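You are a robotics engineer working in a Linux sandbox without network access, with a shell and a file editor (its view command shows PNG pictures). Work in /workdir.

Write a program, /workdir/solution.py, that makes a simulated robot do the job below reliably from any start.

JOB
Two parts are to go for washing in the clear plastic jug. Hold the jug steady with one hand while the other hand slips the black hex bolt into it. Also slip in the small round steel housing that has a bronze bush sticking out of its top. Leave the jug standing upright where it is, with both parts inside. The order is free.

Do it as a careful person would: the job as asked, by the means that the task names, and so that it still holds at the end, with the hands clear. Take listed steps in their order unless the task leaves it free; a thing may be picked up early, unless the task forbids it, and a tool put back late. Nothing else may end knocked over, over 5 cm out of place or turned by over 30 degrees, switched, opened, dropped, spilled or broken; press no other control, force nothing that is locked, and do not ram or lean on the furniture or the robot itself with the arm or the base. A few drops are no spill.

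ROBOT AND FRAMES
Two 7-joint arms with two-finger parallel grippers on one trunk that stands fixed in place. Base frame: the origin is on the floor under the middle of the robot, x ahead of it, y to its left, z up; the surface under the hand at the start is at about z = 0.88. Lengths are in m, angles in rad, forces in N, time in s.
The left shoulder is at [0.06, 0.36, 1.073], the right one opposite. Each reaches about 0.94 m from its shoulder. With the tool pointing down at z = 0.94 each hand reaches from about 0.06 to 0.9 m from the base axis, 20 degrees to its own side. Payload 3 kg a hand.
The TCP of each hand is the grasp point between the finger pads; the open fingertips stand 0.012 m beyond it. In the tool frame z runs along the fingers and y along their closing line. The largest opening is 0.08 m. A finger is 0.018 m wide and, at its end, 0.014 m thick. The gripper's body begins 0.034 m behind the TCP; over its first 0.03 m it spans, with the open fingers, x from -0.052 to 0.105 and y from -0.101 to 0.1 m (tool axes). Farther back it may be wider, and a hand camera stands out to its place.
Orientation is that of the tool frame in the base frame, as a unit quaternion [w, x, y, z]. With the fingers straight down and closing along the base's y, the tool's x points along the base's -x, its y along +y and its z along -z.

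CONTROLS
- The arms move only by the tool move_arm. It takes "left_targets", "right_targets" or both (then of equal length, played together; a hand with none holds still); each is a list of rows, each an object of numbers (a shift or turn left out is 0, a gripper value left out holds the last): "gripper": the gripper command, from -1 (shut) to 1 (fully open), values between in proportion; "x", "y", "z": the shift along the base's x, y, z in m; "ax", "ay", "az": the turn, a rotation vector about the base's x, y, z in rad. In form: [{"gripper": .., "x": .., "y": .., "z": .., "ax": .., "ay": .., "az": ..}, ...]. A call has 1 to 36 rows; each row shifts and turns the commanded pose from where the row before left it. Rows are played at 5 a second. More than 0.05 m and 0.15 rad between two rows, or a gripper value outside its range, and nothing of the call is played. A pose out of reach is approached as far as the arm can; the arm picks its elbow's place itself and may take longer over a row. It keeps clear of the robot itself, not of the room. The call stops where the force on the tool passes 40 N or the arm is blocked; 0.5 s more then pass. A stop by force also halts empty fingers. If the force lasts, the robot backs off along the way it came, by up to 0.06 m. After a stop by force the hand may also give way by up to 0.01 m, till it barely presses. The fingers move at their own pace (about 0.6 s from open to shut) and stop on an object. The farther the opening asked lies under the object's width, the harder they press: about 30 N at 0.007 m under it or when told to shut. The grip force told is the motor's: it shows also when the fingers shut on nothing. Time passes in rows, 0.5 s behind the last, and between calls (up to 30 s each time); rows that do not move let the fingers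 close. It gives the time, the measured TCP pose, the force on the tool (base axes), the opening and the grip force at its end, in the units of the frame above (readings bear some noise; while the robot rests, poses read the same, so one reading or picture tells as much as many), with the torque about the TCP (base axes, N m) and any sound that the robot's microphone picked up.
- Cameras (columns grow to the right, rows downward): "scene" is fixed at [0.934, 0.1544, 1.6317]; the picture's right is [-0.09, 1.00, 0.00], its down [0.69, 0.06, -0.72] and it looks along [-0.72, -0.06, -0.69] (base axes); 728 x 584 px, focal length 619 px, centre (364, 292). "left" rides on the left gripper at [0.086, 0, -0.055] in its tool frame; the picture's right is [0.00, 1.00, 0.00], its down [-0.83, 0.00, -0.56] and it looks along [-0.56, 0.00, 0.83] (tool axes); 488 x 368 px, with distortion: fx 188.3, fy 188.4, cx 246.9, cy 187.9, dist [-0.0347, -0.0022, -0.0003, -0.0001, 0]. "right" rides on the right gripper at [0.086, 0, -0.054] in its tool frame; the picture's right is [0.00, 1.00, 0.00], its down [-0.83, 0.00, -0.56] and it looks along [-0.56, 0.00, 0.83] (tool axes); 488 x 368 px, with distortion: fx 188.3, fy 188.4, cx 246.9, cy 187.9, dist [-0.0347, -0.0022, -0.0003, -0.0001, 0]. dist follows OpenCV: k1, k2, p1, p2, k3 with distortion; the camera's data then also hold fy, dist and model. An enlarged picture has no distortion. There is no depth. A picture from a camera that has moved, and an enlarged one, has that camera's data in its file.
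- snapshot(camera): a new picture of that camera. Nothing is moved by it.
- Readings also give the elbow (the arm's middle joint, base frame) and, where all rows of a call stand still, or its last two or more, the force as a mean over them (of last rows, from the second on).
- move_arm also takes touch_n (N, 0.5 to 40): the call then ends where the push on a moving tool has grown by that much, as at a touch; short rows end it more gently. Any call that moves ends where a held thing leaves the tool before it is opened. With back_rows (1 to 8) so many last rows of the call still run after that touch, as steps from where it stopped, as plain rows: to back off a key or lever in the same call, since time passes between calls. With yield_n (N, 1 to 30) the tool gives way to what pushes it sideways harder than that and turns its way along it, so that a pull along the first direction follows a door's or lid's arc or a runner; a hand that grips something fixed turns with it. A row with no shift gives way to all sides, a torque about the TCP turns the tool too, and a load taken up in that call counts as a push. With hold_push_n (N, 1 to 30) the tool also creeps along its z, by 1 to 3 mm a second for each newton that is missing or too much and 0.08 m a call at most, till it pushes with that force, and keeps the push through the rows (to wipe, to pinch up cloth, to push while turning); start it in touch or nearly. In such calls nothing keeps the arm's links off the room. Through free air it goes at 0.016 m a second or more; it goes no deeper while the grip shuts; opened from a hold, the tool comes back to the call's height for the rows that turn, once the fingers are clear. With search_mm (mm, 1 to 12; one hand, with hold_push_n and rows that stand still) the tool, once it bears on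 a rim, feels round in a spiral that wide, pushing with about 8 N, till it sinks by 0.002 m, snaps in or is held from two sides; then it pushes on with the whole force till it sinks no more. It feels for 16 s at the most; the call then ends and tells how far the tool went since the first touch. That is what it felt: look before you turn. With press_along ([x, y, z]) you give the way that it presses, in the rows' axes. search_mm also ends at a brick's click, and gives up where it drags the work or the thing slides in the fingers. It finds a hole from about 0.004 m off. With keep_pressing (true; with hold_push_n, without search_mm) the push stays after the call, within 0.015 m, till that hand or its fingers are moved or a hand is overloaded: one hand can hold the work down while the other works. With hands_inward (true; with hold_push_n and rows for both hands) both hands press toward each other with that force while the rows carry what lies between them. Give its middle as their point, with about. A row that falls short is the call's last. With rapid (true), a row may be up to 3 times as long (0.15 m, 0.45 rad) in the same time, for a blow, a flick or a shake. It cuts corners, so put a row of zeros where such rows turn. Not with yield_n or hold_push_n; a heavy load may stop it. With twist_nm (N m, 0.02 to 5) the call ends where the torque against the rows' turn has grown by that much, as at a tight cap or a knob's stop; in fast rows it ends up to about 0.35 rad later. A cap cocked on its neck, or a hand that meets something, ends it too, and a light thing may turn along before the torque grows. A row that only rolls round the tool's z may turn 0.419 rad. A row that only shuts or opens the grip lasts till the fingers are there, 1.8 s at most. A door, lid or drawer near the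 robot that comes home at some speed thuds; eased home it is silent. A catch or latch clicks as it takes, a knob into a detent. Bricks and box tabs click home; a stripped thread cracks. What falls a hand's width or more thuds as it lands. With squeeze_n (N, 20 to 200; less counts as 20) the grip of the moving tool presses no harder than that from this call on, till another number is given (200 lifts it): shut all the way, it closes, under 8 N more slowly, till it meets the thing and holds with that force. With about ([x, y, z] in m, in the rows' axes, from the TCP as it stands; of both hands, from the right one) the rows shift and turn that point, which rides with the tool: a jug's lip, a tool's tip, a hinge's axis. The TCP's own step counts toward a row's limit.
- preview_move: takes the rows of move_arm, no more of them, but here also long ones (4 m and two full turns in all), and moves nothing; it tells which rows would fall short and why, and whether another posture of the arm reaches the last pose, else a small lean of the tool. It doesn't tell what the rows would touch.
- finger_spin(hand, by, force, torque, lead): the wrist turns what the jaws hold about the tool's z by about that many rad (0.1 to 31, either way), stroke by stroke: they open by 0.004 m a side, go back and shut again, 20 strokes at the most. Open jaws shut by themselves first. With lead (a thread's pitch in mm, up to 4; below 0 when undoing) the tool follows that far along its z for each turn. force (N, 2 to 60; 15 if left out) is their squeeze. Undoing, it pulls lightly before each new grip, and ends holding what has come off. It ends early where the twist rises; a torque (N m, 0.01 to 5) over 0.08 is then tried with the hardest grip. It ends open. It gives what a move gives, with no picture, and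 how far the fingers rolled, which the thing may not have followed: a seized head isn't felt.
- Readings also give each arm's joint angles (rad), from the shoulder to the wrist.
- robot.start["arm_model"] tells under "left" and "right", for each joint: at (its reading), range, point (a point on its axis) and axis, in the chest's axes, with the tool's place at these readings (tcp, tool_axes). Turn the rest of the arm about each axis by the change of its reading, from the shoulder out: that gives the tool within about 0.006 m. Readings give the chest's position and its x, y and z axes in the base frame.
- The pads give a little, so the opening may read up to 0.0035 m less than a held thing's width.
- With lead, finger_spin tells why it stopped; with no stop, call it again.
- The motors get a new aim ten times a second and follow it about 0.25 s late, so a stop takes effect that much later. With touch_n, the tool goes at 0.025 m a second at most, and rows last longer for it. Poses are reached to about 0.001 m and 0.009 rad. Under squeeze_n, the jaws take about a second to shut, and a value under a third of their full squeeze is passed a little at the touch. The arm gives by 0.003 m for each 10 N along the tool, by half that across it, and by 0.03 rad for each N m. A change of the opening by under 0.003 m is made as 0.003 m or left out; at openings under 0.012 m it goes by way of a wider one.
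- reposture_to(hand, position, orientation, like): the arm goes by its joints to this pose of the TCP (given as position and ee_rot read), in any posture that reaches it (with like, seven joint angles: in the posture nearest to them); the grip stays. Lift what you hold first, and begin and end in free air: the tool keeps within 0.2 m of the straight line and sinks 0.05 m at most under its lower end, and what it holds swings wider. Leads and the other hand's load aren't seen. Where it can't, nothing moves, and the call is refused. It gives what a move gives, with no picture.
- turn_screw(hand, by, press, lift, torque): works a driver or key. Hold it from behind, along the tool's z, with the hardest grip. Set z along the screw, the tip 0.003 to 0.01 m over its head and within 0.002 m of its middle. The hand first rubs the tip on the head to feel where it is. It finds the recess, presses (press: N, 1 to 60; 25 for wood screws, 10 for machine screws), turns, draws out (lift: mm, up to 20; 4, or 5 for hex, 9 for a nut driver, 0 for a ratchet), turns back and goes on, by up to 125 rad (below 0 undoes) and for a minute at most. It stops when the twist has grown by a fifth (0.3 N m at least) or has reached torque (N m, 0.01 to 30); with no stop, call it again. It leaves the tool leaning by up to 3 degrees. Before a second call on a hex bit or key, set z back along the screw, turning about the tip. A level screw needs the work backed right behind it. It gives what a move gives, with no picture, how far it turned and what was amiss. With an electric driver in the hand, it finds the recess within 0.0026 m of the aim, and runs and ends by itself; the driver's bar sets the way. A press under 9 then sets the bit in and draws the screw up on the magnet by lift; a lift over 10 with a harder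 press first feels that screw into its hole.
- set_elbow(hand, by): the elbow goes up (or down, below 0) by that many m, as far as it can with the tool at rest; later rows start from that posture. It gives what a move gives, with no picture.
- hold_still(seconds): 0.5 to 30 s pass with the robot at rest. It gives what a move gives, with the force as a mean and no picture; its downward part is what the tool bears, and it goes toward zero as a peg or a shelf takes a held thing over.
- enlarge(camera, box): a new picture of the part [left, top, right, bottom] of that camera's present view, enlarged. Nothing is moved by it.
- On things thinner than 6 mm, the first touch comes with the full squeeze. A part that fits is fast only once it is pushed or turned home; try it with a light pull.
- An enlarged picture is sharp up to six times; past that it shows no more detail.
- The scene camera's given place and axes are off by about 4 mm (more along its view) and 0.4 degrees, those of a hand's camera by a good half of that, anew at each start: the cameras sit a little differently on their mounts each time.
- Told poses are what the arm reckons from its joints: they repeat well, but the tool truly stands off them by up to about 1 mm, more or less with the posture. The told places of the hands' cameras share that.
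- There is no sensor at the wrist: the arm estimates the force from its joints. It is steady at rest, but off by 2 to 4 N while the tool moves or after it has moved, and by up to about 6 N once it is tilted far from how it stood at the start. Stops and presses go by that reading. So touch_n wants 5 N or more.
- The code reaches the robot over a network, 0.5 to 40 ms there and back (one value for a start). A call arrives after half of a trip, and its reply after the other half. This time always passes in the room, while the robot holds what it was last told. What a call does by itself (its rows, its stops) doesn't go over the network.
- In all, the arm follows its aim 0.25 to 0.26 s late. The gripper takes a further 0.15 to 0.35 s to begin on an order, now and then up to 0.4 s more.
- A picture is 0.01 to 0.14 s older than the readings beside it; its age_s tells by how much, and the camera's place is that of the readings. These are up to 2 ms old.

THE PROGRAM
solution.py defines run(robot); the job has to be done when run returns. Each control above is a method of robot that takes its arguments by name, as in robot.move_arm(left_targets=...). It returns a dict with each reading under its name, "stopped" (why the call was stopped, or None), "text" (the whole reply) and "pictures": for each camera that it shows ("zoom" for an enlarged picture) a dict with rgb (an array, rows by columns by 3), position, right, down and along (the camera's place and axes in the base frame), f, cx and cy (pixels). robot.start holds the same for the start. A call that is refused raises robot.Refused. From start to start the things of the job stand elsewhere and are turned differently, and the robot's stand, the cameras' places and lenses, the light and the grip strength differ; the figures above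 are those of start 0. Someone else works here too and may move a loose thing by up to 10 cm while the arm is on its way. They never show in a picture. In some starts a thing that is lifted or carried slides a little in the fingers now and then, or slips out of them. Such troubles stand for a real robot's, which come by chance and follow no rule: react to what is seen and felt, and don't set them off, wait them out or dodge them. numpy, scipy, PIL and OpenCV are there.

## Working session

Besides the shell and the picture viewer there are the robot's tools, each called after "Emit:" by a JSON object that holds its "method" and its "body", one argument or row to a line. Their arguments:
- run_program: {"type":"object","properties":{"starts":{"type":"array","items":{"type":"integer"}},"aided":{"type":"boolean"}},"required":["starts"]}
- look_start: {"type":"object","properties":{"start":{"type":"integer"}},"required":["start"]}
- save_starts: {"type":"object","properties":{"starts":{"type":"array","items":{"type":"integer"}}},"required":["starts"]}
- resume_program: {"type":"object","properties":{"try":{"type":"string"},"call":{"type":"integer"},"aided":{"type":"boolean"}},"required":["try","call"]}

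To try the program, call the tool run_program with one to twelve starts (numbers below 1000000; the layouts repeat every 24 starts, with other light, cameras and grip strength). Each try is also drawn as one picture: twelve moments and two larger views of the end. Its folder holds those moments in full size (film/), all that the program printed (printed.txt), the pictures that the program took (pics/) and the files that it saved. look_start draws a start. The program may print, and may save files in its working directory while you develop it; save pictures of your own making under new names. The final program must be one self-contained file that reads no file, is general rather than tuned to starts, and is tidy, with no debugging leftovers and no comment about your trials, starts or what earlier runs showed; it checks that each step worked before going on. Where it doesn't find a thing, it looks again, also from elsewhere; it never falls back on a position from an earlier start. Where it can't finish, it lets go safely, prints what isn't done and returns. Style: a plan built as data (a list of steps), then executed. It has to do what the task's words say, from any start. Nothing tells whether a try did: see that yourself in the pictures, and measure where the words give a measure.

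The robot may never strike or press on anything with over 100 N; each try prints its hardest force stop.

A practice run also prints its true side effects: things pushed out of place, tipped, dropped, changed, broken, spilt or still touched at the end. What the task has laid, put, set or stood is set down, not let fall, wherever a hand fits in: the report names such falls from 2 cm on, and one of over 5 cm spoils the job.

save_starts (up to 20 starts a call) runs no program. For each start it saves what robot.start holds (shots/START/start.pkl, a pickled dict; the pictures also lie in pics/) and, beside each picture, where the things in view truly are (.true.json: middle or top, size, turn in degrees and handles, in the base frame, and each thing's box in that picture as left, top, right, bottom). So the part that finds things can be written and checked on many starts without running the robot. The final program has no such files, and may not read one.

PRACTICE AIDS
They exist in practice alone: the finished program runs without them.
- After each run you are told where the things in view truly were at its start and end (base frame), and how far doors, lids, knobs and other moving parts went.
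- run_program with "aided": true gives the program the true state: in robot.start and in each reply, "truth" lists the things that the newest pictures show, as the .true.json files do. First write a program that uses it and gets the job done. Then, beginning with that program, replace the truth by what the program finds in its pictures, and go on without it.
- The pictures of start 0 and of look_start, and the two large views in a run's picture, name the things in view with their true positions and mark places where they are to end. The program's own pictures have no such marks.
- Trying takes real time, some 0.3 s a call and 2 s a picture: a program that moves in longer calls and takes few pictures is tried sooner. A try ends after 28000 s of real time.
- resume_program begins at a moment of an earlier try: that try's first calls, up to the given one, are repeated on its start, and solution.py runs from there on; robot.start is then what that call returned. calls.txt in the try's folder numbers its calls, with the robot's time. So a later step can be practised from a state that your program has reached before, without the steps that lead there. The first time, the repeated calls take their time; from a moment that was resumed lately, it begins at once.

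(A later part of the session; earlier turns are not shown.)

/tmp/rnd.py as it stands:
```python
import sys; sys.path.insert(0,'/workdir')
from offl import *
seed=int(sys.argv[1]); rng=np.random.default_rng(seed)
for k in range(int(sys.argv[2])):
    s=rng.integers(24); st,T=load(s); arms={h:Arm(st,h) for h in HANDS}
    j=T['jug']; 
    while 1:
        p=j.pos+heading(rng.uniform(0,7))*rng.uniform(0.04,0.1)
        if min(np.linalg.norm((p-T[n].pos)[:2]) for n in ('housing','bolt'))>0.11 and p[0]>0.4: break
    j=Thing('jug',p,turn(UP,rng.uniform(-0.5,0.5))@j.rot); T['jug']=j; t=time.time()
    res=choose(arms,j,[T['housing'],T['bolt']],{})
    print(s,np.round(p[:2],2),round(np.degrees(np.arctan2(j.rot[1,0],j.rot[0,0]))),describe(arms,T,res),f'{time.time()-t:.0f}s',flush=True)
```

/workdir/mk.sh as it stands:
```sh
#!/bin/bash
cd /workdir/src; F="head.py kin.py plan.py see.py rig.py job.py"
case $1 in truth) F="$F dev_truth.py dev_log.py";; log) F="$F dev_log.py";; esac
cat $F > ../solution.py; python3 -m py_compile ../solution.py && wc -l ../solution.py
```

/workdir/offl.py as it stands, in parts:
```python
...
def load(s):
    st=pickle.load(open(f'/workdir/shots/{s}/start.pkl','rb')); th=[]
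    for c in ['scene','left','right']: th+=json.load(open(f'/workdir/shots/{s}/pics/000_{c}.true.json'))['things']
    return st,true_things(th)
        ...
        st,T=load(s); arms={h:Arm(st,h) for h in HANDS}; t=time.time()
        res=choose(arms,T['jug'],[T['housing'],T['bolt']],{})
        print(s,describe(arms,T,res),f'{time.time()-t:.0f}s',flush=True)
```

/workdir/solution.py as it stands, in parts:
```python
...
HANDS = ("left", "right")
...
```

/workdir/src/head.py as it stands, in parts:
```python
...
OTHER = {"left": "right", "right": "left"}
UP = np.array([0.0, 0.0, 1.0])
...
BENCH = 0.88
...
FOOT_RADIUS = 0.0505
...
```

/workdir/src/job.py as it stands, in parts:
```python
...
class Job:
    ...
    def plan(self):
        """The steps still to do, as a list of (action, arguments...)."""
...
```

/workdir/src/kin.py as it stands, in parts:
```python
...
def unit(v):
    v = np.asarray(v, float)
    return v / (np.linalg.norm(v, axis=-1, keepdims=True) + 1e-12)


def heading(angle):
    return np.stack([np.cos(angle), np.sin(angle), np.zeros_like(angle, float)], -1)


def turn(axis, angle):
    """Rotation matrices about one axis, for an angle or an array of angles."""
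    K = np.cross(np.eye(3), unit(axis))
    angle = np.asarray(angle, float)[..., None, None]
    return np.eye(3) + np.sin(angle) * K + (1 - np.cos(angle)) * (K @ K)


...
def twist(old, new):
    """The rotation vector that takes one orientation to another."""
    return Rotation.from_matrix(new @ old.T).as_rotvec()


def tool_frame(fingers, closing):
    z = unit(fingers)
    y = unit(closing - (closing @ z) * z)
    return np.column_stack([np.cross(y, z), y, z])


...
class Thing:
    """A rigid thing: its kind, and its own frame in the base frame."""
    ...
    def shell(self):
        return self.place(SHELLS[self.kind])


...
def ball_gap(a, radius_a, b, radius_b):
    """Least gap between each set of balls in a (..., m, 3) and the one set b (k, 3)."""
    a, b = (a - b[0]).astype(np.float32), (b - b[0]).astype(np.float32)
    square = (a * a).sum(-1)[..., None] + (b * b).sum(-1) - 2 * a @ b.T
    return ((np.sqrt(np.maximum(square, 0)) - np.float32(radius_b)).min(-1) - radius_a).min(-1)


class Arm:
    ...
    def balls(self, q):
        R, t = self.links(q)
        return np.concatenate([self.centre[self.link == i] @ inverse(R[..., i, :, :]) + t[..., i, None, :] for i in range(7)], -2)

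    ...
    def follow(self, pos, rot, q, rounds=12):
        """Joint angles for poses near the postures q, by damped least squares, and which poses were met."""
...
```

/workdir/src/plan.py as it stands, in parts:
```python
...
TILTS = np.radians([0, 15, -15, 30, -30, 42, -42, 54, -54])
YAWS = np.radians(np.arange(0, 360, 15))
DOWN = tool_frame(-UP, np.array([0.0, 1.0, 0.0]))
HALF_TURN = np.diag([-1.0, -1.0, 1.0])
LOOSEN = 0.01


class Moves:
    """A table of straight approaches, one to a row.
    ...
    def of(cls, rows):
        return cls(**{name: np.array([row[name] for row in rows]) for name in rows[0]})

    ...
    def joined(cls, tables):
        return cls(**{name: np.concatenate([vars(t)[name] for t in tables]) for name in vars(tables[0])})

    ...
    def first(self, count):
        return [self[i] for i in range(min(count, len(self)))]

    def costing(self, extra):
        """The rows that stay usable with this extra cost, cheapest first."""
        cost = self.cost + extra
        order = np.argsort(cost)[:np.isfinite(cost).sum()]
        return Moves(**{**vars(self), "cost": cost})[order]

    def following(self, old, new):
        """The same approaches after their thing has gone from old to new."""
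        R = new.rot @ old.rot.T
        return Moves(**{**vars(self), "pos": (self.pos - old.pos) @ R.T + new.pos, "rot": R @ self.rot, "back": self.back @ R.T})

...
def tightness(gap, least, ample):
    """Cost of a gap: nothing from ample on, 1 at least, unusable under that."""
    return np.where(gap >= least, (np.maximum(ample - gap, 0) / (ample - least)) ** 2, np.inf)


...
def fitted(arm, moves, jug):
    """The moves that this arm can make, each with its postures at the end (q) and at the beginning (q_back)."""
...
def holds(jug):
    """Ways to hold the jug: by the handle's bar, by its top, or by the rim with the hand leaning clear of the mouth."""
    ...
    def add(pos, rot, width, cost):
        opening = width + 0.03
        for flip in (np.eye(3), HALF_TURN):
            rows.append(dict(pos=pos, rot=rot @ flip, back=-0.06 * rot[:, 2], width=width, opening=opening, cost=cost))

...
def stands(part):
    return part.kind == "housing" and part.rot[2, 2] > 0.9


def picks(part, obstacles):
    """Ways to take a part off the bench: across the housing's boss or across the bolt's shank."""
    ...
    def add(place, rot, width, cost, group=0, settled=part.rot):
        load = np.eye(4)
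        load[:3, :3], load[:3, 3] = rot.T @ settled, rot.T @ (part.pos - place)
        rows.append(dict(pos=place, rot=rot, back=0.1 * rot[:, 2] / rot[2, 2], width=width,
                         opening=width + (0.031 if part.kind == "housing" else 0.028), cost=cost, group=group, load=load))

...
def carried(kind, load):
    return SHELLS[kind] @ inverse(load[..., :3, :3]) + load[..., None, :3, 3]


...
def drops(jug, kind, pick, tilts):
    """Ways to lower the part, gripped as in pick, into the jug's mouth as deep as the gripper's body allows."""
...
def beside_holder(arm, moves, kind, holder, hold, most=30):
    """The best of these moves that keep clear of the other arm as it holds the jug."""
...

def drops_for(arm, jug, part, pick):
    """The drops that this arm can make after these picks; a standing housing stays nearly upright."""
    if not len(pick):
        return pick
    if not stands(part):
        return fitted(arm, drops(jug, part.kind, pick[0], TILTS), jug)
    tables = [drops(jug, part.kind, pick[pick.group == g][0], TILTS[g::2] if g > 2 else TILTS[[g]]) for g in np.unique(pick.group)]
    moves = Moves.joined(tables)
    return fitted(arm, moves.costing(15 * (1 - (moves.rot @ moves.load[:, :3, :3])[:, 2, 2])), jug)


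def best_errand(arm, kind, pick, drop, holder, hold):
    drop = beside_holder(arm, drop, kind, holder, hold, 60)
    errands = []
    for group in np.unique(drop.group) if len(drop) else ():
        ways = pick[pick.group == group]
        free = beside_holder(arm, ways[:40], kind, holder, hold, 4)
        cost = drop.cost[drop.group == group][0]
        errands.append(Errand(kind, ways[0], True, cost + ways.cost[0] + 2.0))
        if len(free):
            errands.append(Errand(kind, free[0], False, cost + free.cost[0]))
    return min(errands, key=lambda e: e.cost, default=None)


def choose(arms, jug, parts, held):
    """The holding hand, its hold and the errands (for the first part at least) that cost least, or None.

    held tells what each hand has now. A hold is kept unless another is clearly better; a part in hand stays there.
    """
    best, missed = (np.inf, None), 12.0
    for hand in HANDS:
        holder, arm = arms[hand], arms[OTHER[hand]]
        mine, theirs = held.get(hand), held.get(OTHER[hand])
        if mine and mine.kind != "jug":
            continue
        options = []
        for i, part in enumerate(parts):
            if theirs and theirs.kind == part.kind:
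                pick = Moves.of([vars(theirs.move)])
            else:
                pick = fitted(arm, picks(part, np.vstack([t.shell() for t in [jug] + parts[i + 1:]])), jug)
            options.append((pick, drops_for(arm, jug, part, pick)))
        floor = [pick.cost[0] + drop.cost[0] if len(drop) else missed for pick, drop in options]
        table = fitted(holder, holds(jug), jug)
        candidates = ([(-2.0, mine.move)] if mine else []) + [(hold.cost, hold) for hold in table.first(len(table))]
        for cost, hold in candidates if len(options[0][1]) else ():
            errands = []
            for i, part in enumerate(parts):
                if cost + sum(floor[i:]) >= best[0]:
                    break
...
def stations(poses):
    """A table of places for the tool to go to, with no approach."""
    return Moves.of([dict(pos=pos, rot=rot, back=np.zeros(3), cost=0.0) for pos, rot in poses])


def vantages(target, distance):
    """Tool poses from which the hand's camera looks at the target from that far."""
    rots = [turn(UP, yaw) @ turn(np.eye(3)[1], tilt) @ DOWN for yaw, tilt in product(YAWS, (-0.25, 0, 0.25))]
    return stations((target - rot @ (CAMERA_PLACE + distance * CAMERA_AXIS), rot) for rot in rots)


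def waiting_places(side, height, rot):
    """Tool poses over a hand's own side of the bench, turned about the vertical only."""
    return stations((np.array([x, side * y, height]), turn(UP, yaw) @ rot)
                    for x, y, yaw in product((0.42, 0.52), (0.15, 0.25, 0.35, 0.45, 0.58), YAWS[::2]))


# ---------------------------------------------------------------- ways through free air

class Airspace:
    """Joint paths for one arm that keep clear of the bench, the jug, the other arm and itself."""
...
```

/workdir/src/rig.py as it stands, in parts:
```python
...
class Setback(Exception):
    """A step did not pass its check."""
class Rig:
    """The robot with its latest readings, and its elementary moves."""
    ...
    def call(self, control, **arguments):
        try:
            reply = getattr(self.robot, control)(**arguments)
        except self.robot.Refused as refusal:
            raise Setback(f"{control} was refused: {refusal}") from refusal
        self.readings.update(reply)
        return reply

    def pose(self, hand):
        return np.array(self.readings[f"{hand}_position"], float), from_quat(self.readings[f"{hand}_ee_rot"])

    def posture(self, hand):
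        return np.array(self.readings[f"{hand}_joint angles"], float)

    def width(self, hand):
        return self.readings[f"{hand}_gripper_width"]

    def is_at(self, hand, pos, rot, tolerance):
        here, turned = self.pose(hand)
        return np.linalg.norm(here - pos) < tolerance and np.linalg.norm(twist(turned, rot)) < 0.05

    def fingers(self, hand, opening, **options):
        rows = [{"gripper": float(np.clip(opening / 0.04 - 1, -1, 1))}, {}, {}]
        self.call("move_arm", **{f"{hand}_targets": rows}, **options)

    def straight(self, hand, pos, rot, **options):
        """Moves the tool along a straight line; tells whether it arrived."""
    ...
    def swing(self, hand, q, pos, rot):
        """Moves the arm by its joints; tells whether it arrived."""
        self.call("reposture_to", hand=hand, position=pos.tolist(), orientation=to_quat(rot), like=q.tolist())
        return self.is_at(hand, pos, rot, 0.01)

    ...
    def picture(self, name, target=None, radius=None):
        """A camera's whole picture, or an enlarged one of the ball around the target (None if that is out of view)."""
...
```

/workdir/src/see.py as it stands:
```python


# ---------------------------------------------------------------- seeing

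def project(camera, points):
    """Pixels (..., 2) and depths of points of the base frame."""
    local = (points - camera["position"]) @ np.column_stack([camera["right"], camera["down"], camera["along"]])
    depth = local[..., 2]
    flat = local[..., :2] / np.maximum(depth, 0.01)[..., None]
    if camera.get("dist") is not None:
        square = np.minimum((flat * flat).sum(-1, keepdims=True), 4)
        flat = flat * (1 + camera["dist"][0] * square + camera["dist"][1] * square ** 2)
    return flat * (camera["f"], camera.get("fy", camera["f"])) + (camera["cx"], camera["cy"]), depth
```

```bash
cd /workdir; export OMP_NUM_THREADS=1 OPENBLAS_NUM_THREADS=1; cat > /tmp/d23.py <<'E'
import sys; sys.argv=sys.argv[:1]
exec(open('/workdir/offl.py').read().split("if __name__")[0])
st,T=load(23); arms={h:Arm(st,h) for h in HANDS}
j=T['jug']
for hand in HANDS:
    holder,arm=arms[hand],arms[OTHER[hand]]
    part=T['housing']
    raw=picks(part,np.vstack([j.shell(),T['bolt'].shell()]))
    pick=fitted(arm,raw,j); tb=fitted(holder,holds(j),j)
    for g in np.unique(pick.group):
      for t in TILTS:
        try: d0=drops(j,'housing',pick[pick.group==g][0],[t])
        except Exception as e: print(g,t,'err'); continue
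        d=fitted(arm,d0,j)
        n=[len(beside_holder(arm,d,'housing',holder,hold,60)) for hold in tb.first(10)]
        if len(d) and (hand=='right' or sum(n)): print(hand,g,round(np.degrees(t)),len(d0),len(d),n)
E
python3 /tmp/d23.py
```

```text
left 0 15 144 90 [0, 0, 1, 0, 0]
left 0 -15 144 90 [1, 2, 2, 0, 0]
left 1 0 216 198 [0, 0, 3, 0, 0]
left 1 -15 216 132 [3, 3, 3, 3, 0]
left 1 -30 216 123 [1, 0, 0, 0, 0]
left 1 -42 216 117 [1, 1, 1, 1, 0]
left 1 -54 144 78 [1, 1, 1, 1, 0]
left 2 15 216 132 [0, 1, 2, 1, 0]
left 2 30 216 117 [1, 0, 0, 0, 0]
left 2 42 162 85 [1, 1, 1, 1, 0]
left 2 54 86 41 [1, 1, 1, 1, 0]
left 3 0 216 188 [0, 6, 8, 3, 0]
left 3 -15 192 115 [2, 5, 5, 1, 0]
left 3 -30 216 120 [3, 3, 3, 3, 0]
left 3 -42 216 117 [3, 3, 3, 3, 1]
left 3 -54 144 78 [3, 2, 2, 2, 1]
right 0 42 156 2 [0, 0, 0, 0, 0, 0, 0, 0, 0, 0]
right 0 -42 216 2 [0, 0, 0, 0, 0, 0, 0, 0, 0, 0]
right 0 54 60 7 [0, 0, 0, 0, 0, 0, 0, 0, 0, 0]
right 0 -54 144 20 [0, 0, 0, 0, 0, 0, 0, 0, 0, 0]
right 1 42 156 2 [0, 0, 0, 0, 0, 0, 0, 0, 0, 0]
right 1 -42 216 12 [0, 0, 0, 0, 0, 0, 0, 0, 0, 0]
right 1 54 61 7 [0, 0, 0, 0, 0, 0, 0, 0, 0, 0]
right 1 -54 144 25 [0, 0, 0, 0, 0, 0, 0, 0, 0, 0]
right 2 42 162 10 [0, 0, 0, 0, 0, 0, 0, 0, 0, 0]
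right 2 -42 216 2 [0, 0, 0, 0, 0, 0, 0, 0, 0, 0]
right 2 54 86 12 [0, 0, 0, 0, 0, 0, 0, 0, 0, 0]
right 2 -54 144 22 [0, 0, 0, 0, 0, 0, 0, 0, 0, 0]
right 3 -42 216 15 [0, 0, 0, 0, 0, 0, 0, 0, 0, 0]
right 3 54 62 7 [0, 0, 0, 0, 0, 0, 0, 0, 0, 0]
right 3 -54 144 29 [0, 0, 0, 0, 0, 0, 0, 0, 0, 0]
```

```bash
cd /workdir; python3 - <<'E'
p=open('src/plan.py').read()
old=p[p.index('def drops_for('):p.index('def best_errand(')]
new='''def drops_for(arm, jug, part, pick, lean):
    """The drops that this arm can make after these picks; a standing housing leans by no more than lean."""
    if not len(pick):
        return pick
    if not stands(part):
        return fitted(arm, drops(jug, part.kind, pick[0], TILTS), jug)
    moves = Moves.joined([drops(jug, part.kind, pick[pick.group == g][0], TILTS[np.abs(TILTS - TILTS[g]) <= lean])
                          for g in np.unique(pick.group)])
    return fitted(arm, moves.costing(10 * (1 - (moves.rot @ moves.load[:, :3, :3])[:, 2, 2])), jug)


'''
p=p.replace(old,new)
p=p.replace("def choose(arms, jug, parts, held):","def choose(arms, jug, parts, held, lean):").replace("drops_for(arm, jug, part, pick)))","drops_for(arm, jug, part, pick, lean)))")
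p=p.replace("LOOSEN = 0.01\n","LOOSEN = 0.01\nLEANS = (0.0, 0.8)\n")
open('src/plan.py','w').write(p)
for f in ('offl.py','/tmp/rnd.py'):
    s=open(f).read()
    s=s.replace("res=choose(arms,T['jug'],[T['housing'],T['bolt']],{})","res=choose(arms,T['jug'],[T['housing'],T['bolt']],{},0) or choose(arms,T['jug'],[T['housing'],T['bolt']],{},0.8)")
    s=s.replace("res=choose(arms,j,[T['housing'],T['bolt']],{})","res=choose(arms,j,[T['housing'],T['bolt']],{},0) or choose(arms,j,[T['housing'],T['bolt']],{},0.8)")
    open(f,'w').write(s)
E
export OMP_NUM_THREADS=1 OPENBLAS_NUM_THREADS=1; python3 offl.py 23 | sed 's/  */ /g'; (python3 /tmp/rnd.py 1 20 > /tmp/a.txt & python3 /tmp/rnd.py 2 20 > /tmp/b.txt; wait); cat /tmp/a.txt /tmp/b.txt | grep -v "| bolt" | sed 's/  */ /g'
```

```text
23 left w0.003 loc[-0.062 -0.014 0.151] z[ 0.45 -0.8 -0.4 ] camup0.9 c2.9 | housing g0 early1 c5.2 pc0.1 | bolt g0 early1 c3.4 pc0.1 5s
18 [ 0.86 -0.07] -164 NONE 5s
23 [ 0.78 -0.14] 12 NONE 5s
```

```bash
cd /workdir; python3 - <<'E'
p=open('src/rig.py').read()
p=p.replace('''    def is_at(self''','''    def grips(self, hand, width):
        """Whether the fingers press on something of this width."""
        return max(width - 0.005, 0.0012) < self.width(hand) < width + 0.007 and self.readings[f"{hand}_grip_force"] > 6

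    def is_at(self''')
open('src/rig.py','w').write(p)
p=open('src/plan.py').read()
old=p[p.index('def waiting_places('):p.index('# ---------------------------------------------------------------- ways through')]
new='''def waiting_places(side, height, rot):
    """Tool poses over a hand's own side of the bench, turned about the vertical only."""
    return stations((np.array([x, side * y, height]), turn(UP, yaw) @ rot)
                    for x, y, yaw in product((0.48, 0.56, 0.64), (0.05, 0.15, 0.25, 0.35, 0.45), YAWS[::2]))


'''
p=p.replace(old,new)
open('src/plan.py','w').write(p)
E
cat > src/job.py <<'E'


# ---------------------------------------------------------------- the job

PARTS = ("housing", "bolt")
TOUCH = 9.0
ROUNDS = 25


@dataclass
class Grip:
    """What a hand has, the approach by which it took it, and whether it still sits as it was taken."""
    kind: str
    move: Moves
    firm: bool = True


class Job:
    """What is known and done so far, the plan for the rest, and the actions that its steps name."""

    def __init__(self, robot):
        self.rig = Rig(robot)
        self.arms = self.rig.arms
        self.things = {}
        self.last_seen = {}
        self.held = {}
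        self.delivered = set()
        self.finished = False

    # ---- planning

    def plan(self):
        """The steps still to do, as a list of (action, arguments...)."""
        slipped = [hand for hand, grip in self.held.items() if not grip.firm]
        if slipped:
            return [(self.release, hand) for hand in slipped]
        wanted = sorted((kind for kind in PARTS if kind not in self.delivered), key=lambda kind: not self.hand_with(kind))
        missing = [kind for kind in ["jug"] + wanted if kind not in self.things]
        if missing:
            return [(self.find, kind) for kind in missing]
        if not wanted:
            return [(self.clear_hands,), (self.inspect,)]
        jug, parts = self.things["jug"], [self.things[kind] for kind in wanted]
        choice = next(filter(None, (choose(self.arms, jug, parts, self.held, lean) for lean in LEANS)), None)
        if choice is None:
            return [(self.clear_hands,), (self.start_over, "no way was found to hold the jug and reach a part")]
        holder, hold, errands = choice
        carrier, steps = OTHER[holder], []
        holding = holder in self.held and self.held[holder].move is hold
        if not holding:
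            steps += [(self.let_go,)]
        for errand in errands:
            take = [] if self.hand_with(errand.kind) else [(self.pick, carrier, errand.kind, errand.pick)]
            if errand.early and take:
                steps += [(self.let_go,), (self.stand_by, holder, errand.pick), *take]
                take, holding = [], False
            if not holding:
                steps += [(self.stand_by, carrier, hold), (self.hold, holder, hold, jug)]
                holding = True
            steps += [*take, (self.slip_in, carrier)]
        return steps

    def hand_with(self, kind):
        return next((hand for hand, grip in self.held.items() if grip.kind == kind), None)

    def forget(self, kind):
        if kind in self.things:
            self.last_seen[kind] = self.things.pop(kind).pos

    def start_over(self, reason):
        for kind in list(self.things):
            self.forget(kind)
        raise Setback(reason)

    # ---- moving

    def check_grips(self):
        """Notices a thing that is no longer between the fingers as it was taken."""
        for hand, grip in self.held.items():
            if grip.firm and not self.rig.grips(hand, grip.move.width):
                grip.firm = False
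                raise Setback(f"the {grip.kind} has slipped from the {hand} hand")

    def travel(self, hand, moves):
        """Takes the hand through free air to the beginning of the first of these moves that can be reached; gives that move."""
        rig, arm, grip = self.rig, self.arms[hand], self.held.get(hand)
        load = carried(grip.kind, grip.move.load) if grip else None
        space = Airspace(arm, self.arms[OTHER[hand]], rig.posture(OTHER[hand]), self.things.get("jug"), load)
        for move in moves:
            path = space.path(rig.posture(hand), move.q_back)
            if path is None:
                continue
            legs = [q for a, b in zip([rig.posture(hand)] + path, path)
                    for q in np.linspace(a, b, int((np.abs(b - a) * (1, 1, 1, 1, 0.7, 0.7, 0.4)).max() / 0.6) + 2)[1:]]
            for q in legs:
                arrived = rig.swing(hand, q, *arm.pose(q))
                self.check_grips()
                if not arrived:
                    raise Setback(f"the {hand} arm was stopped on its way")
            return move
        raise Setback(f"there is no free way for the {hand} arm")

    def go_near(self, hand, places, *avoid):
        """Goes to one of these places: a near one, well clear of the other arm, also in the postures to avoid."""
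        arm, other = self.arms[hand], self.arms[OTHER[hand]]
        places = fitted(arm, places, self.things.get("jug"))
        if len(places):
            theirs = other.balls(np.array([self.rig.posture(OTHER[hand]), *avoid]))
            gap = np.min([ball_gap(places.balls[:, 0], arm.radius, balls, other.radius) for balls in theirs], 0)
            places = places.costing(4 * tightness(gap, 0.03, 0.2) + 0.3 * np.linalg.norm(places.q - self.rig.posture(hand), axis=1))
        self.travel(hand, places.first(5))

    def stand_by(self, hand, move=None):
        """Leaves the room to the other hand, and to the move that it is about to make."""
        pos, rot = self.rig.pose(hand)
        height, rot = (max(pos[2], BENCH + 0.14), rot) if hand in self.held else (BENCH + 0.36, DOWN)
        self.go_near(hand, waiting_places(self.arms[hand].side, height, rot), *((move.q, move.q_back) if move else ()))

    def enter(self, hand, move):
        """Makes an approach gently, and backs out of it if the hand meets something."""
        arrived = self.rig.straight(hand, move.pos, move.rot, touch_n=TOUCH)
        if not arrived:
            self.leave(hand, move)
        return arrived

    def leave(self, hand, move):
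        if not self.rig.straight(hand, move.pos + move.back, move.rot):
            self.check_grips()
            self.rig.straight(hand, move.pos + move.back, move.rot)

    def take(self, hand, kind, move, squeeze):
        """Makes the approach, shuts the fingers and checks by their opening that they have the thing."""
        if not self.enter(hand, move):
            self.forget(kind)
            raise Setback(f"the {hand} hand met something on its way to the {kind}")
        self.rig.fingers(hand, 0, squeeze_n=squeeze)
        if not self.rig.grips(hand, move.width):
            self.rig.fingers(hand, move.opening)
            self.leave(hand, move)
            self.forget(kind)
            raise Setback(f"the {hand} hand missed the {kind}")
        move.q = self.rig.posture(hand)
        self.held[hand] = Grip(kind, move)

    def aim(self, hand, kind, move, planned):
        """Looks at a thing from close by and shifts the move to where it is; a thing that has moved calls for a new plan."""
        seen = self.look_closely(kind, hand)
        if seen is None:
            self.forget(kind)
            raise Setback(f"the {kind} is no longer where it was")
        self.things[kind] = seen
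        if np.linalg.norm(seen.pos - planned.pos) > 0.02 or np.linalg.norm(twist(planned.rot, seen.rot)) > 0.2:
            raise Setback(f"the {kind} is not where it was")
        return move.following(planned, seen)

    # ---- the steps

    def hold(self, hand, hold, planned):
        self.go_near(hand, vantages(planned.pos + UP * 0.08, 0.3))
        self.rig.fingers(hand, 0.08)
        hold = self.aim(hand, "jug", hold, planned)
        hold.q_back = self.arms[hand].follow(hold.pos + hold.back, hold.rot, hold.q_back)[0]
        self.travel(hand, [hold])
        hold = self.aim(hand, "jug", hold, self.things["jug"])
        self.rig.fingers(hand, hold.opening)
        self.rig.straight(hand, hold.pos + hold.back, hold.rot)
        self.take(hand, "jug", hold, 20)

    def pick(self, hand, kind, pick):
        planned = self.things[kind]
        self.travel(hand, [pick])
        self.rig.fingers(hand, 0.08)
        pick = self.aim(hand, kind, pick, planned)
        self.rig.fingers(hand, pick.opening)
        self.rig.straight(hand, pick.pos + 0.6 * pick.back, pick.rot)
        self.take(hand, kind, pick, 200)
        self.leave(hand, pick)
        self.check_grips()

    def slip_in(self, hand):
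        grip, arm, holder = self.held[hand], self.arms[hand], OTHER[hand]
        ways = drops_for(arm, self.things["jug"], self.things[grip.kind], Moves.of([vars(grip.move)]), LEANS[-1])
        drop = self.travel(hand, beside_holder(arm, ways, grip.kind, self.arms[holder], self.held[holder].move).first(6))
        drop = self.aim(hand, "jug", drop, self.things["jug"])
        self.rig.straight(hand, drop.pos + drop.back, drop.rot)
        self.check_grips()
        arrived = self.enter(hand, drop)
        if arrived and self.rig.grips(holder, self.held[holder].move.width):
            self.rig.fingers(hand, drop.opening)
            del self.held[hand]
            self.forget(grip.kind)
            self.delivered.add(grip.kind)
        if arrived:
            self.leave(hand, drop)
        self.check_grips()
        if not arrived:
            raise Setback(f"the {grip.kind} met something on its way into the jug")
        self.look_closely("jug", hand)

    def let_go(self):
        hand = self.hand_with("jug")
        if hand:
            hold = self.held.pop(hand).move
            self.rig.fingers(hand, hold.opening)
            self.leave(hand, hold)

    def release(self, hand):
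        """Frees a hand. A part that is still between the fingers is set down where it was taken from."""
        grip = self.held[hand]
        grip.firm, pick = False, grip.move
        self.rig.call("hold_still", seconds=2)
        self.forget(grip.kind)
        if grip.kind == "jug":
            self.let_go()
        elif self.rig.width(hand) < 0.004:
            self.last_seen[grip.kind] = self.rig.pose(hand)[0] * (1 - UP) + UP * BENCH
            del self.held[hand]
            if self.rig.pose(hand)[0][2] < (pick.pos + pick.back)[2] - 0.01:
                self.leave(hand, pick)
        else:
            if np.linalg.norm(np.cross(self.rig.pose(hand)[0] - pick.pos, unit(pick.back))) > 0.01:
                self.travel(hand, [pick])
            self.rig.straight(hand, pick.pos, pick.rot, touch_n=TOUCH)
            self.rig.fingers(hand, pick.opening)
            del self.held[hand]
            self.leave(hand, pick)

    def clear_hands(self):
        holder = self.hand_with("jug")
        for hand in sorted(HANDS, key=lambda hand: hand == holder):
            if hand == holder:
                self.let_go()
            elif hand in self.held:
                self.release(hand)
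            self.stand_by(hand)

    def in_jug(self, pos):
        return "jug" in self.things and np.linalg.norm((pos - self.things["jug"].pos)[:2]) < FOOT_RADIUS


def run(robot):
    job = Job(robot)
    setbacks = 0
    while not job.finished and setbacks < ROUNDS:
        try:
            for action, *arguments in job.plan():
                action(*arguments)
        except Setback as setback:
            setbacks += 1
            print(f"Planning anew: {setback}.")
E
cat > src/dev_truth.py <<'E'


def true_thing(kind, truth):
    by = {t['name']: t for t in truth or []}
    t = by.get({'jug': 'measuring jug', 'housing': 'bush housing', 'bolt': 'hex bolt'}[kind])
    if t is None: return None
    c, a = np.array(t['centre']), np.radians(t['yaw'])
    if kind == 'jug': return Thing(kind, np.r_[(c - 0.015 * heading(a))[:2], BENCH], turn(UP, a))
    if kind == 'housing':
        if t['tilt'] < 20: return Thing(kind, c - 0.015 * UP, np.eye(3))
        b = [u for u in truth if u['name'].endswith('bronze bush') and np.linalg.norm(np.subtract(u['centre'], c)) < 0.03]
        if not b: return None
        ax = -np.array(b[0]['axis']) if 'axis' in b[0] else np.subtract(b[0]['centre'], c)
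        ax = unit(ax); return Thing(kind, c - 0.015 * ax, tool_frame(ax, UP))
    return Thing(kind, c, tool_frame(turn(UP, a - np.pi / 2) @ np.array([0.9976, 0, 0.07]), UP))
def find(self, kind):
    LOG['tag'] = 'find ' + kind
    t = true_thing(kind, self.rig.readings['truth'])
    if t is None or self.rig.readings['t'] > 0:
        self.rig.picture('scene'); t = true_thing(kind, self.rig.readings['truth'])
    if t is not None: self.rig.picture('scene', t.pos + UP * (0.08 if kind == 'jug' else 0.01), 0.15 if kind == 'jug' else 0.08)
    if kind in self.last_seen:
        free = [h for h in HANDS if h not in self.held]
        if free:
            h = min(free, key=lambda h: np.linalg.norm(self.rig.pose(h)[0] - self.last_seen[kind]))
            self.go_near(h, vantages(self.last_seen[kind], 0.36)); self.rig.fingers(h, 0.08)
            self.rig.picture(h); t = true_thing(kind, self.rig.readings['truth']) or t
    if t is None: self.clear_hands(); raise Setback('not seen')
    if kind != 'jug' and self.in_jug(t.pos): self.delivered.add(kind); return
    self.things[kind] = t
def look_closely(self, kind, hand):
    LOG['tag'] = 'close ' + kind
    t = self.things[kind]
    self.rig.picture(hand, t.pos + UP * (0.08 if kind == 'jug' else 0.01), 0.14 if kind == 'jug' else 0.08)
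    return true_thing(kind, self.rig.readings['truth'])
def inspect(self):
    LOG['tag'] = 'inspect'
    self.rig.picture('scene')
    self.rig.picture('scene', self.things['jug'].pos + UP * 0.08, 0.15)
    self.finished = True
Job.find, Job.look_closely, Job.inspect = find, look_closely, inspect
E
cat > src/dev_log.py <<'E'


import pickle, time, builtins
LOG = dict(pics=[], truth={}, t0=time.time(), lines=[])
def note(*a): LOG['lines'].append(' '.join(map(str, a)))
def print(*a): note(*a); builtins.print(*[str(x).replace('Planning anew: ', '').replace('the ', '')[:70] for x in a])
_call = Rig.call
def logged_call(self, control, **a):
    r = _call(self, control, **a)
    for t in r.get('truth') or []:
        old = LOG['truth'].get(t['name'])
        if t['name'] in ('measuring jug', 'bush housing', 'hex bolt'):
            if old is None or np.linalg.norm(np.subtract(old['centre'], t['centre'])) > 0.002 or abs(old['yaw'] - t['yaw']) > 2:
                if not (LOG['job'].hand_with(t['name'].split()[1]) and t['name'] != 'measuring jug' and control != 'enlarge'):
                    note('      truth', t['name'], t['centre'], t['yaw'], t['tilt'], 'after', control)
                LOG['truth'][t['name']] = t
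    LOG['n'] = LOG.get('n', 0) + 1
    if r.get('stopped') or 'heard' in r.get('text', ''): note('      !', control, 'call', LOG['n'], r.get('stopped'), 'heard' in r['text'] and r['text'][r['text'].index('heard'):][:40], {h: (self.readings[h + '_position'], self.width(h), self.readings[h + '_force']) for h in HANDS})
    for name, p in (r.get('pictures') or {}).items():
        if control in ('snapshot', 'enlarge'):
            LOG['pics'].append(dict(n=LOG['n'], name=name, camera=a.get('camera'), tag=LOG.get('tag'), data={k: v for k, v in p.items() if k != 'rgb'}, png=cv2.imencode('.png', np.ascontiguousarray(p['rgb']))[1], truth=r.get('truth'),
                q={h: self.posture(h) for h in HANDS}, width={h: self.width(h) for h in HANDS}, pose={h: self.pose(h) for h in HANDS}, held={h: (g.kind, vars(g.move)) for h, g in LOG['job'].held.items()},
                things={k: (t.pos, t.rot) for k, t in LOG['job'].things.items()}, delivered=set(LOG['job'].delivered)))
    return r
Rig.call = logged_call
def wrap(name):
    f = getattr(Job, name)
    def g(self, *a, **k):
        LOG['job'] = self; t = time.process_time()
        note(f"[{self.rig.readings['t']:.0f}s c{LOG.get('n', 0)}] {name}", *[x for x in a if isinstance(x, str)], *[f"pos{np.round(x.pos, 3)} z{np.round(x.rot[:, 2], 2)} w{getattr(x, 'width', 0):.3f} c{x.cost:.1f}" for x in a if isinstance(x, Moves)])
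        r = f(self, *a, **k)
        if name == 'plan': note('    ', [s[0].__name__ for s in r], f'{time.process_time() - t:.1f}s cpu')
        if name in ('take',): note('     width', self.rig.width(a[0]), self.rig.readings[a[0] + '_grip_force'])
        return r
    g.__name__ = name
    setattr(Job, name, g)
for _n in ('plan', 'hold', 'pick', 'slip_in', 'take', 'enter', 'stand_by', 'release', 'clear_hands', 'find', 'inspect'): wrap(_n)
_run = run
def run(robot):
    try: _run(robot)
    finally:
        pickle.dump((LOG['pics'], {k: v for k, v in robot.start.items()}), open('log.pkl', 'wb'))
        open('log.txt', 'w').write('\n'.join(LOG['lines']) + '\n')
        builtins.print('cpu', round(time.process_time()), 'real', round(time.time() - LOG['t0']), 'finished', LOG['job'].finished)
E
./mk.sh truth
```

```text
1094 ../solution.py
```

Emit:
{"method": "run_program", "body": {
  "starts": [0,1,2,3,4,5],
  "aided": true
}}

```text
start 0: the program ran to its end; ended at 127 s after 90 calls; force stops 0; side effects: none; picture: runs/012_start0/film.png
truly, at the start (base frame, m): measuring jug middle [0.415, 0.005, 0.952], turned -175.0 degrees; hex bolt middle [0.562, 0.102, 0.888], turned 89.0 degrees; bush housing middle [0.371, 0.277, 0.895], turned -12.0 degrees; left bronze bush middle [0.371, 0.277, 0.913], slid to 0.0 (shut 0.0, open 0.016); lock washer middle [0.517, 0.261, 0.883], turned 147.0 degrees; lock washer middle [0.517, 0.233, 0.883], turned 178.0 degrees; long shaft key middle [0.524, 0.448, 0.893], turned 89.0 degrees; lock washer middle [0.515, 0.203, 0.883], turned -142.0 degrees; scouring sponge middle [0.55, -0.225, 0.896]; lock washer middle [0.514, 0.169, 0.883], turned 75.0 degrees
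truly, at the end (base frame, m): measuring jug middle [0.415, 0.004, 0.952], turned -176.0 degrees; hex bolt middle [0.39, 0.015, 0.917], turned -104.0 degrees; bush housing middle [0.429, 0.007, 0.899], turned 68.0 degrees; left bronze bush middle [0.429, 0.007, 0.917], slid to 0.0 (shut 0.0, open 0.016); long shaft key middle [0.524, 0.448, 0.893], turned 89.0 degrees; lock washer middle [0.517, 0.261, 0.883], turned 147.0 degrees; lock washer middle [0.517, 0.233, 0.883], turned 178.0 degrees; lock washer middle [0.515, 0.203, 0.883], turned -142.0 degrees; lock washer middle [0.512, 0.107, 0.883], turned -35.0 degrees; scouring sponge middle [0.55, -0.225, 0.896]; back-up plate middle [0.672, 0.339, 0.887], turned 90.0 degrees; lock washer middle [0.514, 0.169, 0.883], turned 75.0 degrees; lock washer middle [0.514, 0.137, 0.883], turned 22.0 degrees; flanged taper bushing middle [0.678, 0.55, 0.919], turned 90.0 degrees
truly, parts that move: left bronze bush slides from 0 (shut) to 16 (open) mm: 0 at the start, 0 to 0 on the way, 0 at the end
housing has slipped from right hand.
right hand missed housing.
cpu 8 real 168 finished True

start 1: the program ran to its end; ended at 77 s after 53 calls; force stops 0; side effects: none; picture: runs/012_start1/film.png
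truly, at the start (base frame, m): measuring jug middle [0.767, -0.138, 0.952], turned -160.0 degrees; hex bolt middle [0.562, 0.052, 0.888], turned 89.0 degrees; bush housing middle [0.408, 0.183, 0.895], turned 135.0 degrees; scouring sponge middle [0.55, -0.275, 0.896]; lock washer middle [0.517, 0.184, 0.883], turned 178.0 degrees; lock washer middle [0.517, 0.212, 0.883], turned 147.0 degrees; lock washer middle [0.514, 0.153, 0.883], turned -142.0 degrees; lock washer middle [0.514, 0.119, 0.883], turned 75.0 degrees; left bronze bush middle [0.408, 0.183, 0.913], slid to 0.0 (shut 0.0, open 0.016); back-up plate middle [0.672, 0.289, 0.887], turned 90.0 degrees; lock washer middle [0.514, 0.087, 0.883], turned 22.0 degrees; retaining ring middle [0.696, 0.096, 0.881], turned 90.0 degrees; lock washer middle [0.512, 0.057, 0.883], turned -35.0 degrees; long shaft key middle [0.524, 0.398, 0.893], turned 89.0 degrees; red shop rag middle [0.582, -0.447, 0.883], its own corners [[0.655, -0.536, 0.883], [0.67, -0.379, 0.883], [0.514, -0.361, 0.886], [0.498, -0.517, 0.883]], 100% lying open; oil brush middle [0.42, -0.362, 0.884], turned -98.0 degrees
truly, at the end (base frame, m): measuring jug middle [0.768, -0.139, 0.952], turned -161.0 degrees; hex bolt middle [0.562, 0.052, 0.888], turned 89.0 degrees; bush housing middle [0.779, -0.132, 0.899], turned -73.0 degrees; left bronze bush middle [0.779, -0.132, 0.917], slid to 0.0 (shut 0.0, open 0.016); scouring sponge middle [0.55, -0.275, 0.896]; red shop rag middle [0.582, -0.447, 0.883], its own corners [[0.655, -0.536, 0.883], [0.67, -0.379, 0.883], [0.514, -0.361, 0.886], [0.498, -0.517, 0.883]], 100% lying open; lock washer middle [0.512, 0.057, 0.883], turned -35.0 degrees; check scale middle [0.863, -0.38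, 0.914], turned 90.0 degrees; scale tare key middle [0.984, -0.294, 0.927], slid to -0.0 (shut 0.0, open 0.002); retaining ring middle [0.696, 0.096, 0.881], turned 90.0 degrees; oil brush middle [0.42, -0.362, 0.884], turned -98.0 degrees; lock washer middle [0.514, 0.087, 0.883], turned 22.0 degrees; retaining ring middle [0.889, 0.096, 0.881], turned 90.0 degrees; scale power key middle [0.984, -0.34, 0.927], slid to -0.0 (shut 0.0, open 0.002); lock washer middle [0.514, 0.119, 0.883], turned 75.0 degrees; lock washer middle [0.514, 0.153, 0.883], turned -142.0 degrees
truly, parts that move: left bronze bush slides from 0 (shut) to 16 (open) mm: 0 at the start, 0 to 0 on the way, 0 at the end; scale tare key slides from 0 (shut) to 2 (open) mm: -0 at the start, -0 to -0 on the way, -0 at the end; scale power key slides from 0 (shut) to 2 (open) mm: -0 at the start, -0 to -0 on the way, -0 at the end
housing has slipped from right hand.
there is no free way for left arm.
there is no free way for left arm.
there is no free way for left arm.
there is no free way for left arm.
there is no free way for left arm.
there is no free way for left arm.
there is no free way for left arm.
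there is no free way for left arm.
there is no free way for left arm.
there is no free way for left arm.
there is no free way for left arm.
there is no free way for left arm.
there is no free way for left arm.
there is no free way for left arm.
there is no free way for left arm.
there is no free way for left arm.
there is no free way for left arm.
there is no free way for left arm.
there is no free way for left arm.
there is no free way for left arm.
there is no free way for left arm.
there is no free way for left arm.
there is no free way for left arm.
there is no free way for left arm.
cpu 103 real 198 finished False

start 2: the program ran to its end; ended at 113 s after 75 calls; force stops 0; side effects: none; picture: runs/012_start2/film.png
truly, at the start (base frame, m): measuring jug middle [0.719, -0.045, 0.952], turned -180.0 degrees; hex bolt middle [0.562, 0.052, 0.888], turned 89.0 degrees; bush housing middle [0.421, -0.103, 0.895], turned 100.0 degrees; scouring sponge middle [0.55, -0.275, 0.896]
truly, at the end (base frame, m): measuring jug middle [0.719, -0.045, 0.952], turned 180.0 degrees; hex bolt middle [0.762, -0.062, 0.898], turned 171.0 degrees; bush housing middle [0.733, -0.042, 0.899], turned 160.0 degrees; lock washer middle [0.517, 0.211, 0.883], turned 147.0 degrees; scouring sponge middle [0.55, -0.275, 0.896]; lock washer middle [0.517, 0.183, 0.883], turned 178.0 degrees; back-up plate middle [0.672, 0.289, 0.887], turned 90.0 degrees; lock washer middle [0.515, 0.153, 0.883], turned -142.0 degrees; red shop rag middle [0.582, -0.447, 0.883], its own corners [[0.654, -0.536, 0.883], [0.67, -0.379, 0.883], [0.514, -0.362, 0.886], [0.498, -0.518, 0.883]], 100% lying open; long shaft key middle [0.524, 0.398, 0.893], turned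 89.0 degrees; lock washer middle [0.514, 0.119, 0.883], turned 75.0 degrees; check scale middle [0.862, -0.38, 0.914], turned 90.0 degrees; lock washer middle [0.514, 0.087, 0.883], turned 22.0 degrees; lock washer middle [0.512, 0.057, 0.883], turned -35.0 degrees; retaining ring middle [0.696, 0.096, 0.881], turned 90.0 degrees; oil brush middle [0.42, -0.362, 0.884], turned -98.0 degrees
truly, parts that move: left bronze bush slides from 0 (shut) to 16 (open) mm: 0 at the start, 0 to 0 on the way, 0 at the end; heater yoke turns from 0 (shut) to 110 (open) degrees: 0 at the start, 0 to 0 on the way, 0 at the end
cpu 5 real 128 finished True

start 3: the program ran to its end; ended at 145 s after 108 calls; force stops 0; side effects: none; picture: runs/012_start3/film.png
truly, at the start (base frame, m): measuring jug middle [0.669, -0.044, 0.952], turned 17.0 degrees; hex bolt middle [0.612, 0.102, 0.888], turned 89.0 degrees; bush housing middle [0.428, 0.266, 0.895], turned -170.0 degrees; scouring sponge middle [0.6, -0.225, 0.896]; left bronze bush middle [0.428, 0.266, 0.913], slid to 0.0 (shut 0.0, open 0.016); oil brush middle [0.47, -0.312, 0.884], turned -98.0 degrees; lock washer middle [0.567, 0.261, 0.883], turned 147.0 degrees
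truly, at the end (base frame, m): measuring jug middle [0.669, -0.043, 0.952], turned 17.0 degrees; hex bolt middle [0.65, -0.088, 0.91], turned -115.0 degrees; bush housing middle [0.659, -0.043, 0.899], turned 173.0 degrees; degreaser spray middle [0.45, -0.63, 0.992], turned 70.0 degrees; oil pot middle [0.46, -0.49, 0.917], turned 90.0 degrees; lock washer middle [0.564, 0.137, 0.883], turned 22.0 degrees; lock washer middle [0.564, 0.169, 0.883], turned 75.0 degrees; red shop rag middle [0.632, -0.397, 0.883], its own corners [[0.704, -0.486, 0.883], [0.72, -0.329, 0.883], [0.564, -0.312, 0.886], [0.548, -0.468, 0.883]], 100% lying open; lock washer middle [0.562, 0.107, 0.883], turned -35.0 degrees; lock washer middle [0.565, 0.203, 0.883], turned -142.0 degrees; retaining ring middle [0.746, 0.146, 0.881], turned 90.0 degrees; lock washer middle [0.567, 0.233, 0.883], turned 178.0 degrees; left bronze bush middle [0.659, -0.043, 0.917], slid to 0.0 (shut 0.0, open 0.016); lock washer middle [0.567, 0.261, 0.883], turned 147.0 degrees; oil brush middle [0.47, -0.312, 0.884], turned -98.0 degrees; back-up plate middle [0.722, 0.339, 0.887], turned 90.0 degrees
truly, parts that move: left bronze bush slides from 0 (shut) to 16 (open) mm: 0 at the start, 0 to 0 on the way, 0 at the end
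housing has slipped from left hand.
housing has slipped from left hand.
housing has slipped from left hand.
cpu 10 real 193 finished True

start 4: the program ran to its end; ended at 80 s after 58 calls; force stops 0; side effects: none; picture: runs/012_start4/film.png
truly, at the start (base frame, m): measuring jug middle [0.549, -0.038, 0.952], turned 162.0 degrees; hex bolt middle [0.662, 0.102, 0.888], turned 89.0 degrees; bush housing middle [0.533, 0.294, 0.895], turned -160.0 degrees; left bronze bush middle [0.533, 0.294, 0.913], slid to 0.0 (shut 0.0, open 0.016); lock washer middle [0.617, 0.261, 0.883], turned 147.0 degrees; lock washer middle [0.617, 0.233, 0.883], turned 178.0 degrees; long shaft key middle [0.624, 0.448, 0.893], turned 89.0 degrees; lock washer middle [0.615, 0.203, 0.883], turned -142.0 degrees; lock washer middle [0.614, 0.169, 0.883], turned 75.0 degrees; scouring sponge middle [0.65, -0.225, 0.896]; lock washer middle [0.614, 0.137, 0.883], turned 22.0 degrees; back-up plate middle [0.772, 0.339, 0.887], turned 90.0 degrees
truly, at the end (base frame, m): measuring jug middle [0.549, -0.038, 0.952], turned 162.0 degrees; hex bolt middle [0.564, -0.043, 0.936], turned -60.0 degrees; bush housing middle [0.56, -0.044, 0.899], turned -101.0 degrees; lock washer middle [0.614, 0.137, 0.883], turned 22.0 degrees; oil brush middle [0.52, -0.312, 0.884], turned -98.0 degrees; lock washer middle [0.614, 0.169, 0.883], turned 75.0 degrees; oil pot middle [0.51, -0.49, 0.917], turned 90.0 degrees; lock washer middle [0.612, 0.107, 0.883], turned -35.0 degrees; lock washer middle [0.615, 0.203, 0.883], turned -142.0 degrees; lock washer middle [0.617, 0.233, 0.883], turned 178.0 degrees; lock washer middle [0.617, 0.261, 0.883], turned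 147.0 degrees; left bronze bush middle [0.56, -0.044, 0.917], slid to 0.0 (shut 0.0, open 0.016); degreaser spray middle [0.5, -0.63, 0.992], turned 70.0 degrees; retaining ring middle [0.796, 0.146, 0.881], turned 90.0 degrees; scouring sponge middle [0.65, -0.225, 0.896]; red shop rag middle [0.682, -0.397, 0.883], its own corners [[0.754, -0.486, 0.883], [0.77, -0.329, 0.883], [0.614, -0.312, 0.886], [0.598, -0.468, 0.883]], 100% lying open
truly, parts that move: left bronze bush slides from 0 (shut) to 16 (open) mm: 0 at the start, 0 to 0 on the way, 0 at the end
cpu 5 real 109 finished True

start 5: the program ran to its end; ended at 96 s after 71 calls; force stops 0; side effects: none; picture: runs/012_start5/film.png
truly, at the start (base frame, m): measuring jug middle [0.424, -0.045, 0.952], turned -73.0 degrees; hex bolt middle [0.562, 0.102, 0.888], turned 89.0 degrees; bush housing middle [0.603, -0.002, 0.895], turned 100.0 degrees; lock washer middle [0.517, 0.234, 0.883], turned 178.0 degrees; lock washer middle [0.517, 0.262, 0.883], turned 147.0 degrees; lock washer middle [0.514, 0.203, 0.883], turned -142.0 degrees; scouring sponge middle [0.55, -0.225, 0.896]; lock washer middle [0.514, 0.169, 0.883], turned 75.0 degrees; back-up plate middle [0.672, 0.339, 0.887], turned 90.0 degrees; lock washer middle [0.514, 0.137, 0.883], turned 22.0 degrees; red shop rag middle [0.582, -0.397, 0.883], its own corners [[0.654, -0.486, 0.883], [0.67, -0.329, 0.883], [0.514, -0.311, 0.886], [0.498, -0.467, 0.883]], 100% lying open; retaining ring middle [0.696, 0.146, 0.881], turned 90.0 degrees; lock washer middle [0.512, 0.107, 0.883], turned -35.0 degrees; left bronze bush middle [0.603, -0.002, 0.913], slid to 0.0 (shut 0.0, open 0.016); oil brush middle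 [0.42, -0.312, 0.884], turned -98.0 degrees; long shaft key middle [0.524, 0.448, 0.893], turned 89.0 degrees
truly, at the end (base frame, m): measuring jug middle [0.424, -0.046, 0.952], turned -73.0 degrees; hex bolt middle [0.446, -0.062, 0.919], turned 56.0 degrees; bush housing middle [0.42, -0.031, 0.899], turned 98.0 degrees; scouring sponge middle [0.55, -0.225, 0.896]; lock washer middle [0.517, 0.262, 0.883], turned 147.0 degrees; lock washer middle [0.517, 0.234, 0.883], turned 178.0 degrees; lock washer middle [0.514, 0.203, 0.883], turned -142.0 degrees; oil brush middle [0.42, -0.312, 0.884], turned -98.0 degrees; lock washer middle [0.514, 0.169, 0.883], turned 75.0 degrees; lock washer middle [0.514, 0.137, 0.883], turned 22.0 degrees; lock washer middle [0.512, 0.107, 0.883], turned -35.0 degrees; left bronze bush middle [0.42, -0.031, 0.917], slid to 0.0 (shut 0.0, open 0.016); red shop rag middle [0.582, -0.397, 0.883], its own corners [[0.654, -0.486, 0.883], [0.67, -0.329, 0.883], [0.514, -0.311, 0.886], [0.498, -0.467, 0.883]], 100% lying open; long shaft key middle [0.524, 0.448, 0.893], turned 89.0 degrees; back-up plate middle [0.672, 0.339, 0.887], turned 90.0 degrees; oil pot middle [0.41, -0.49, 0.917], turned 90.0 degrees
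truly, parts that move: left bronze bush slides from 0 (shut) to 16 (open) mm: 0 at the start, 0 to 0 on the way, 0 at the end
housing has slipped from left hand.
cpu 7 real 126 finished True
```

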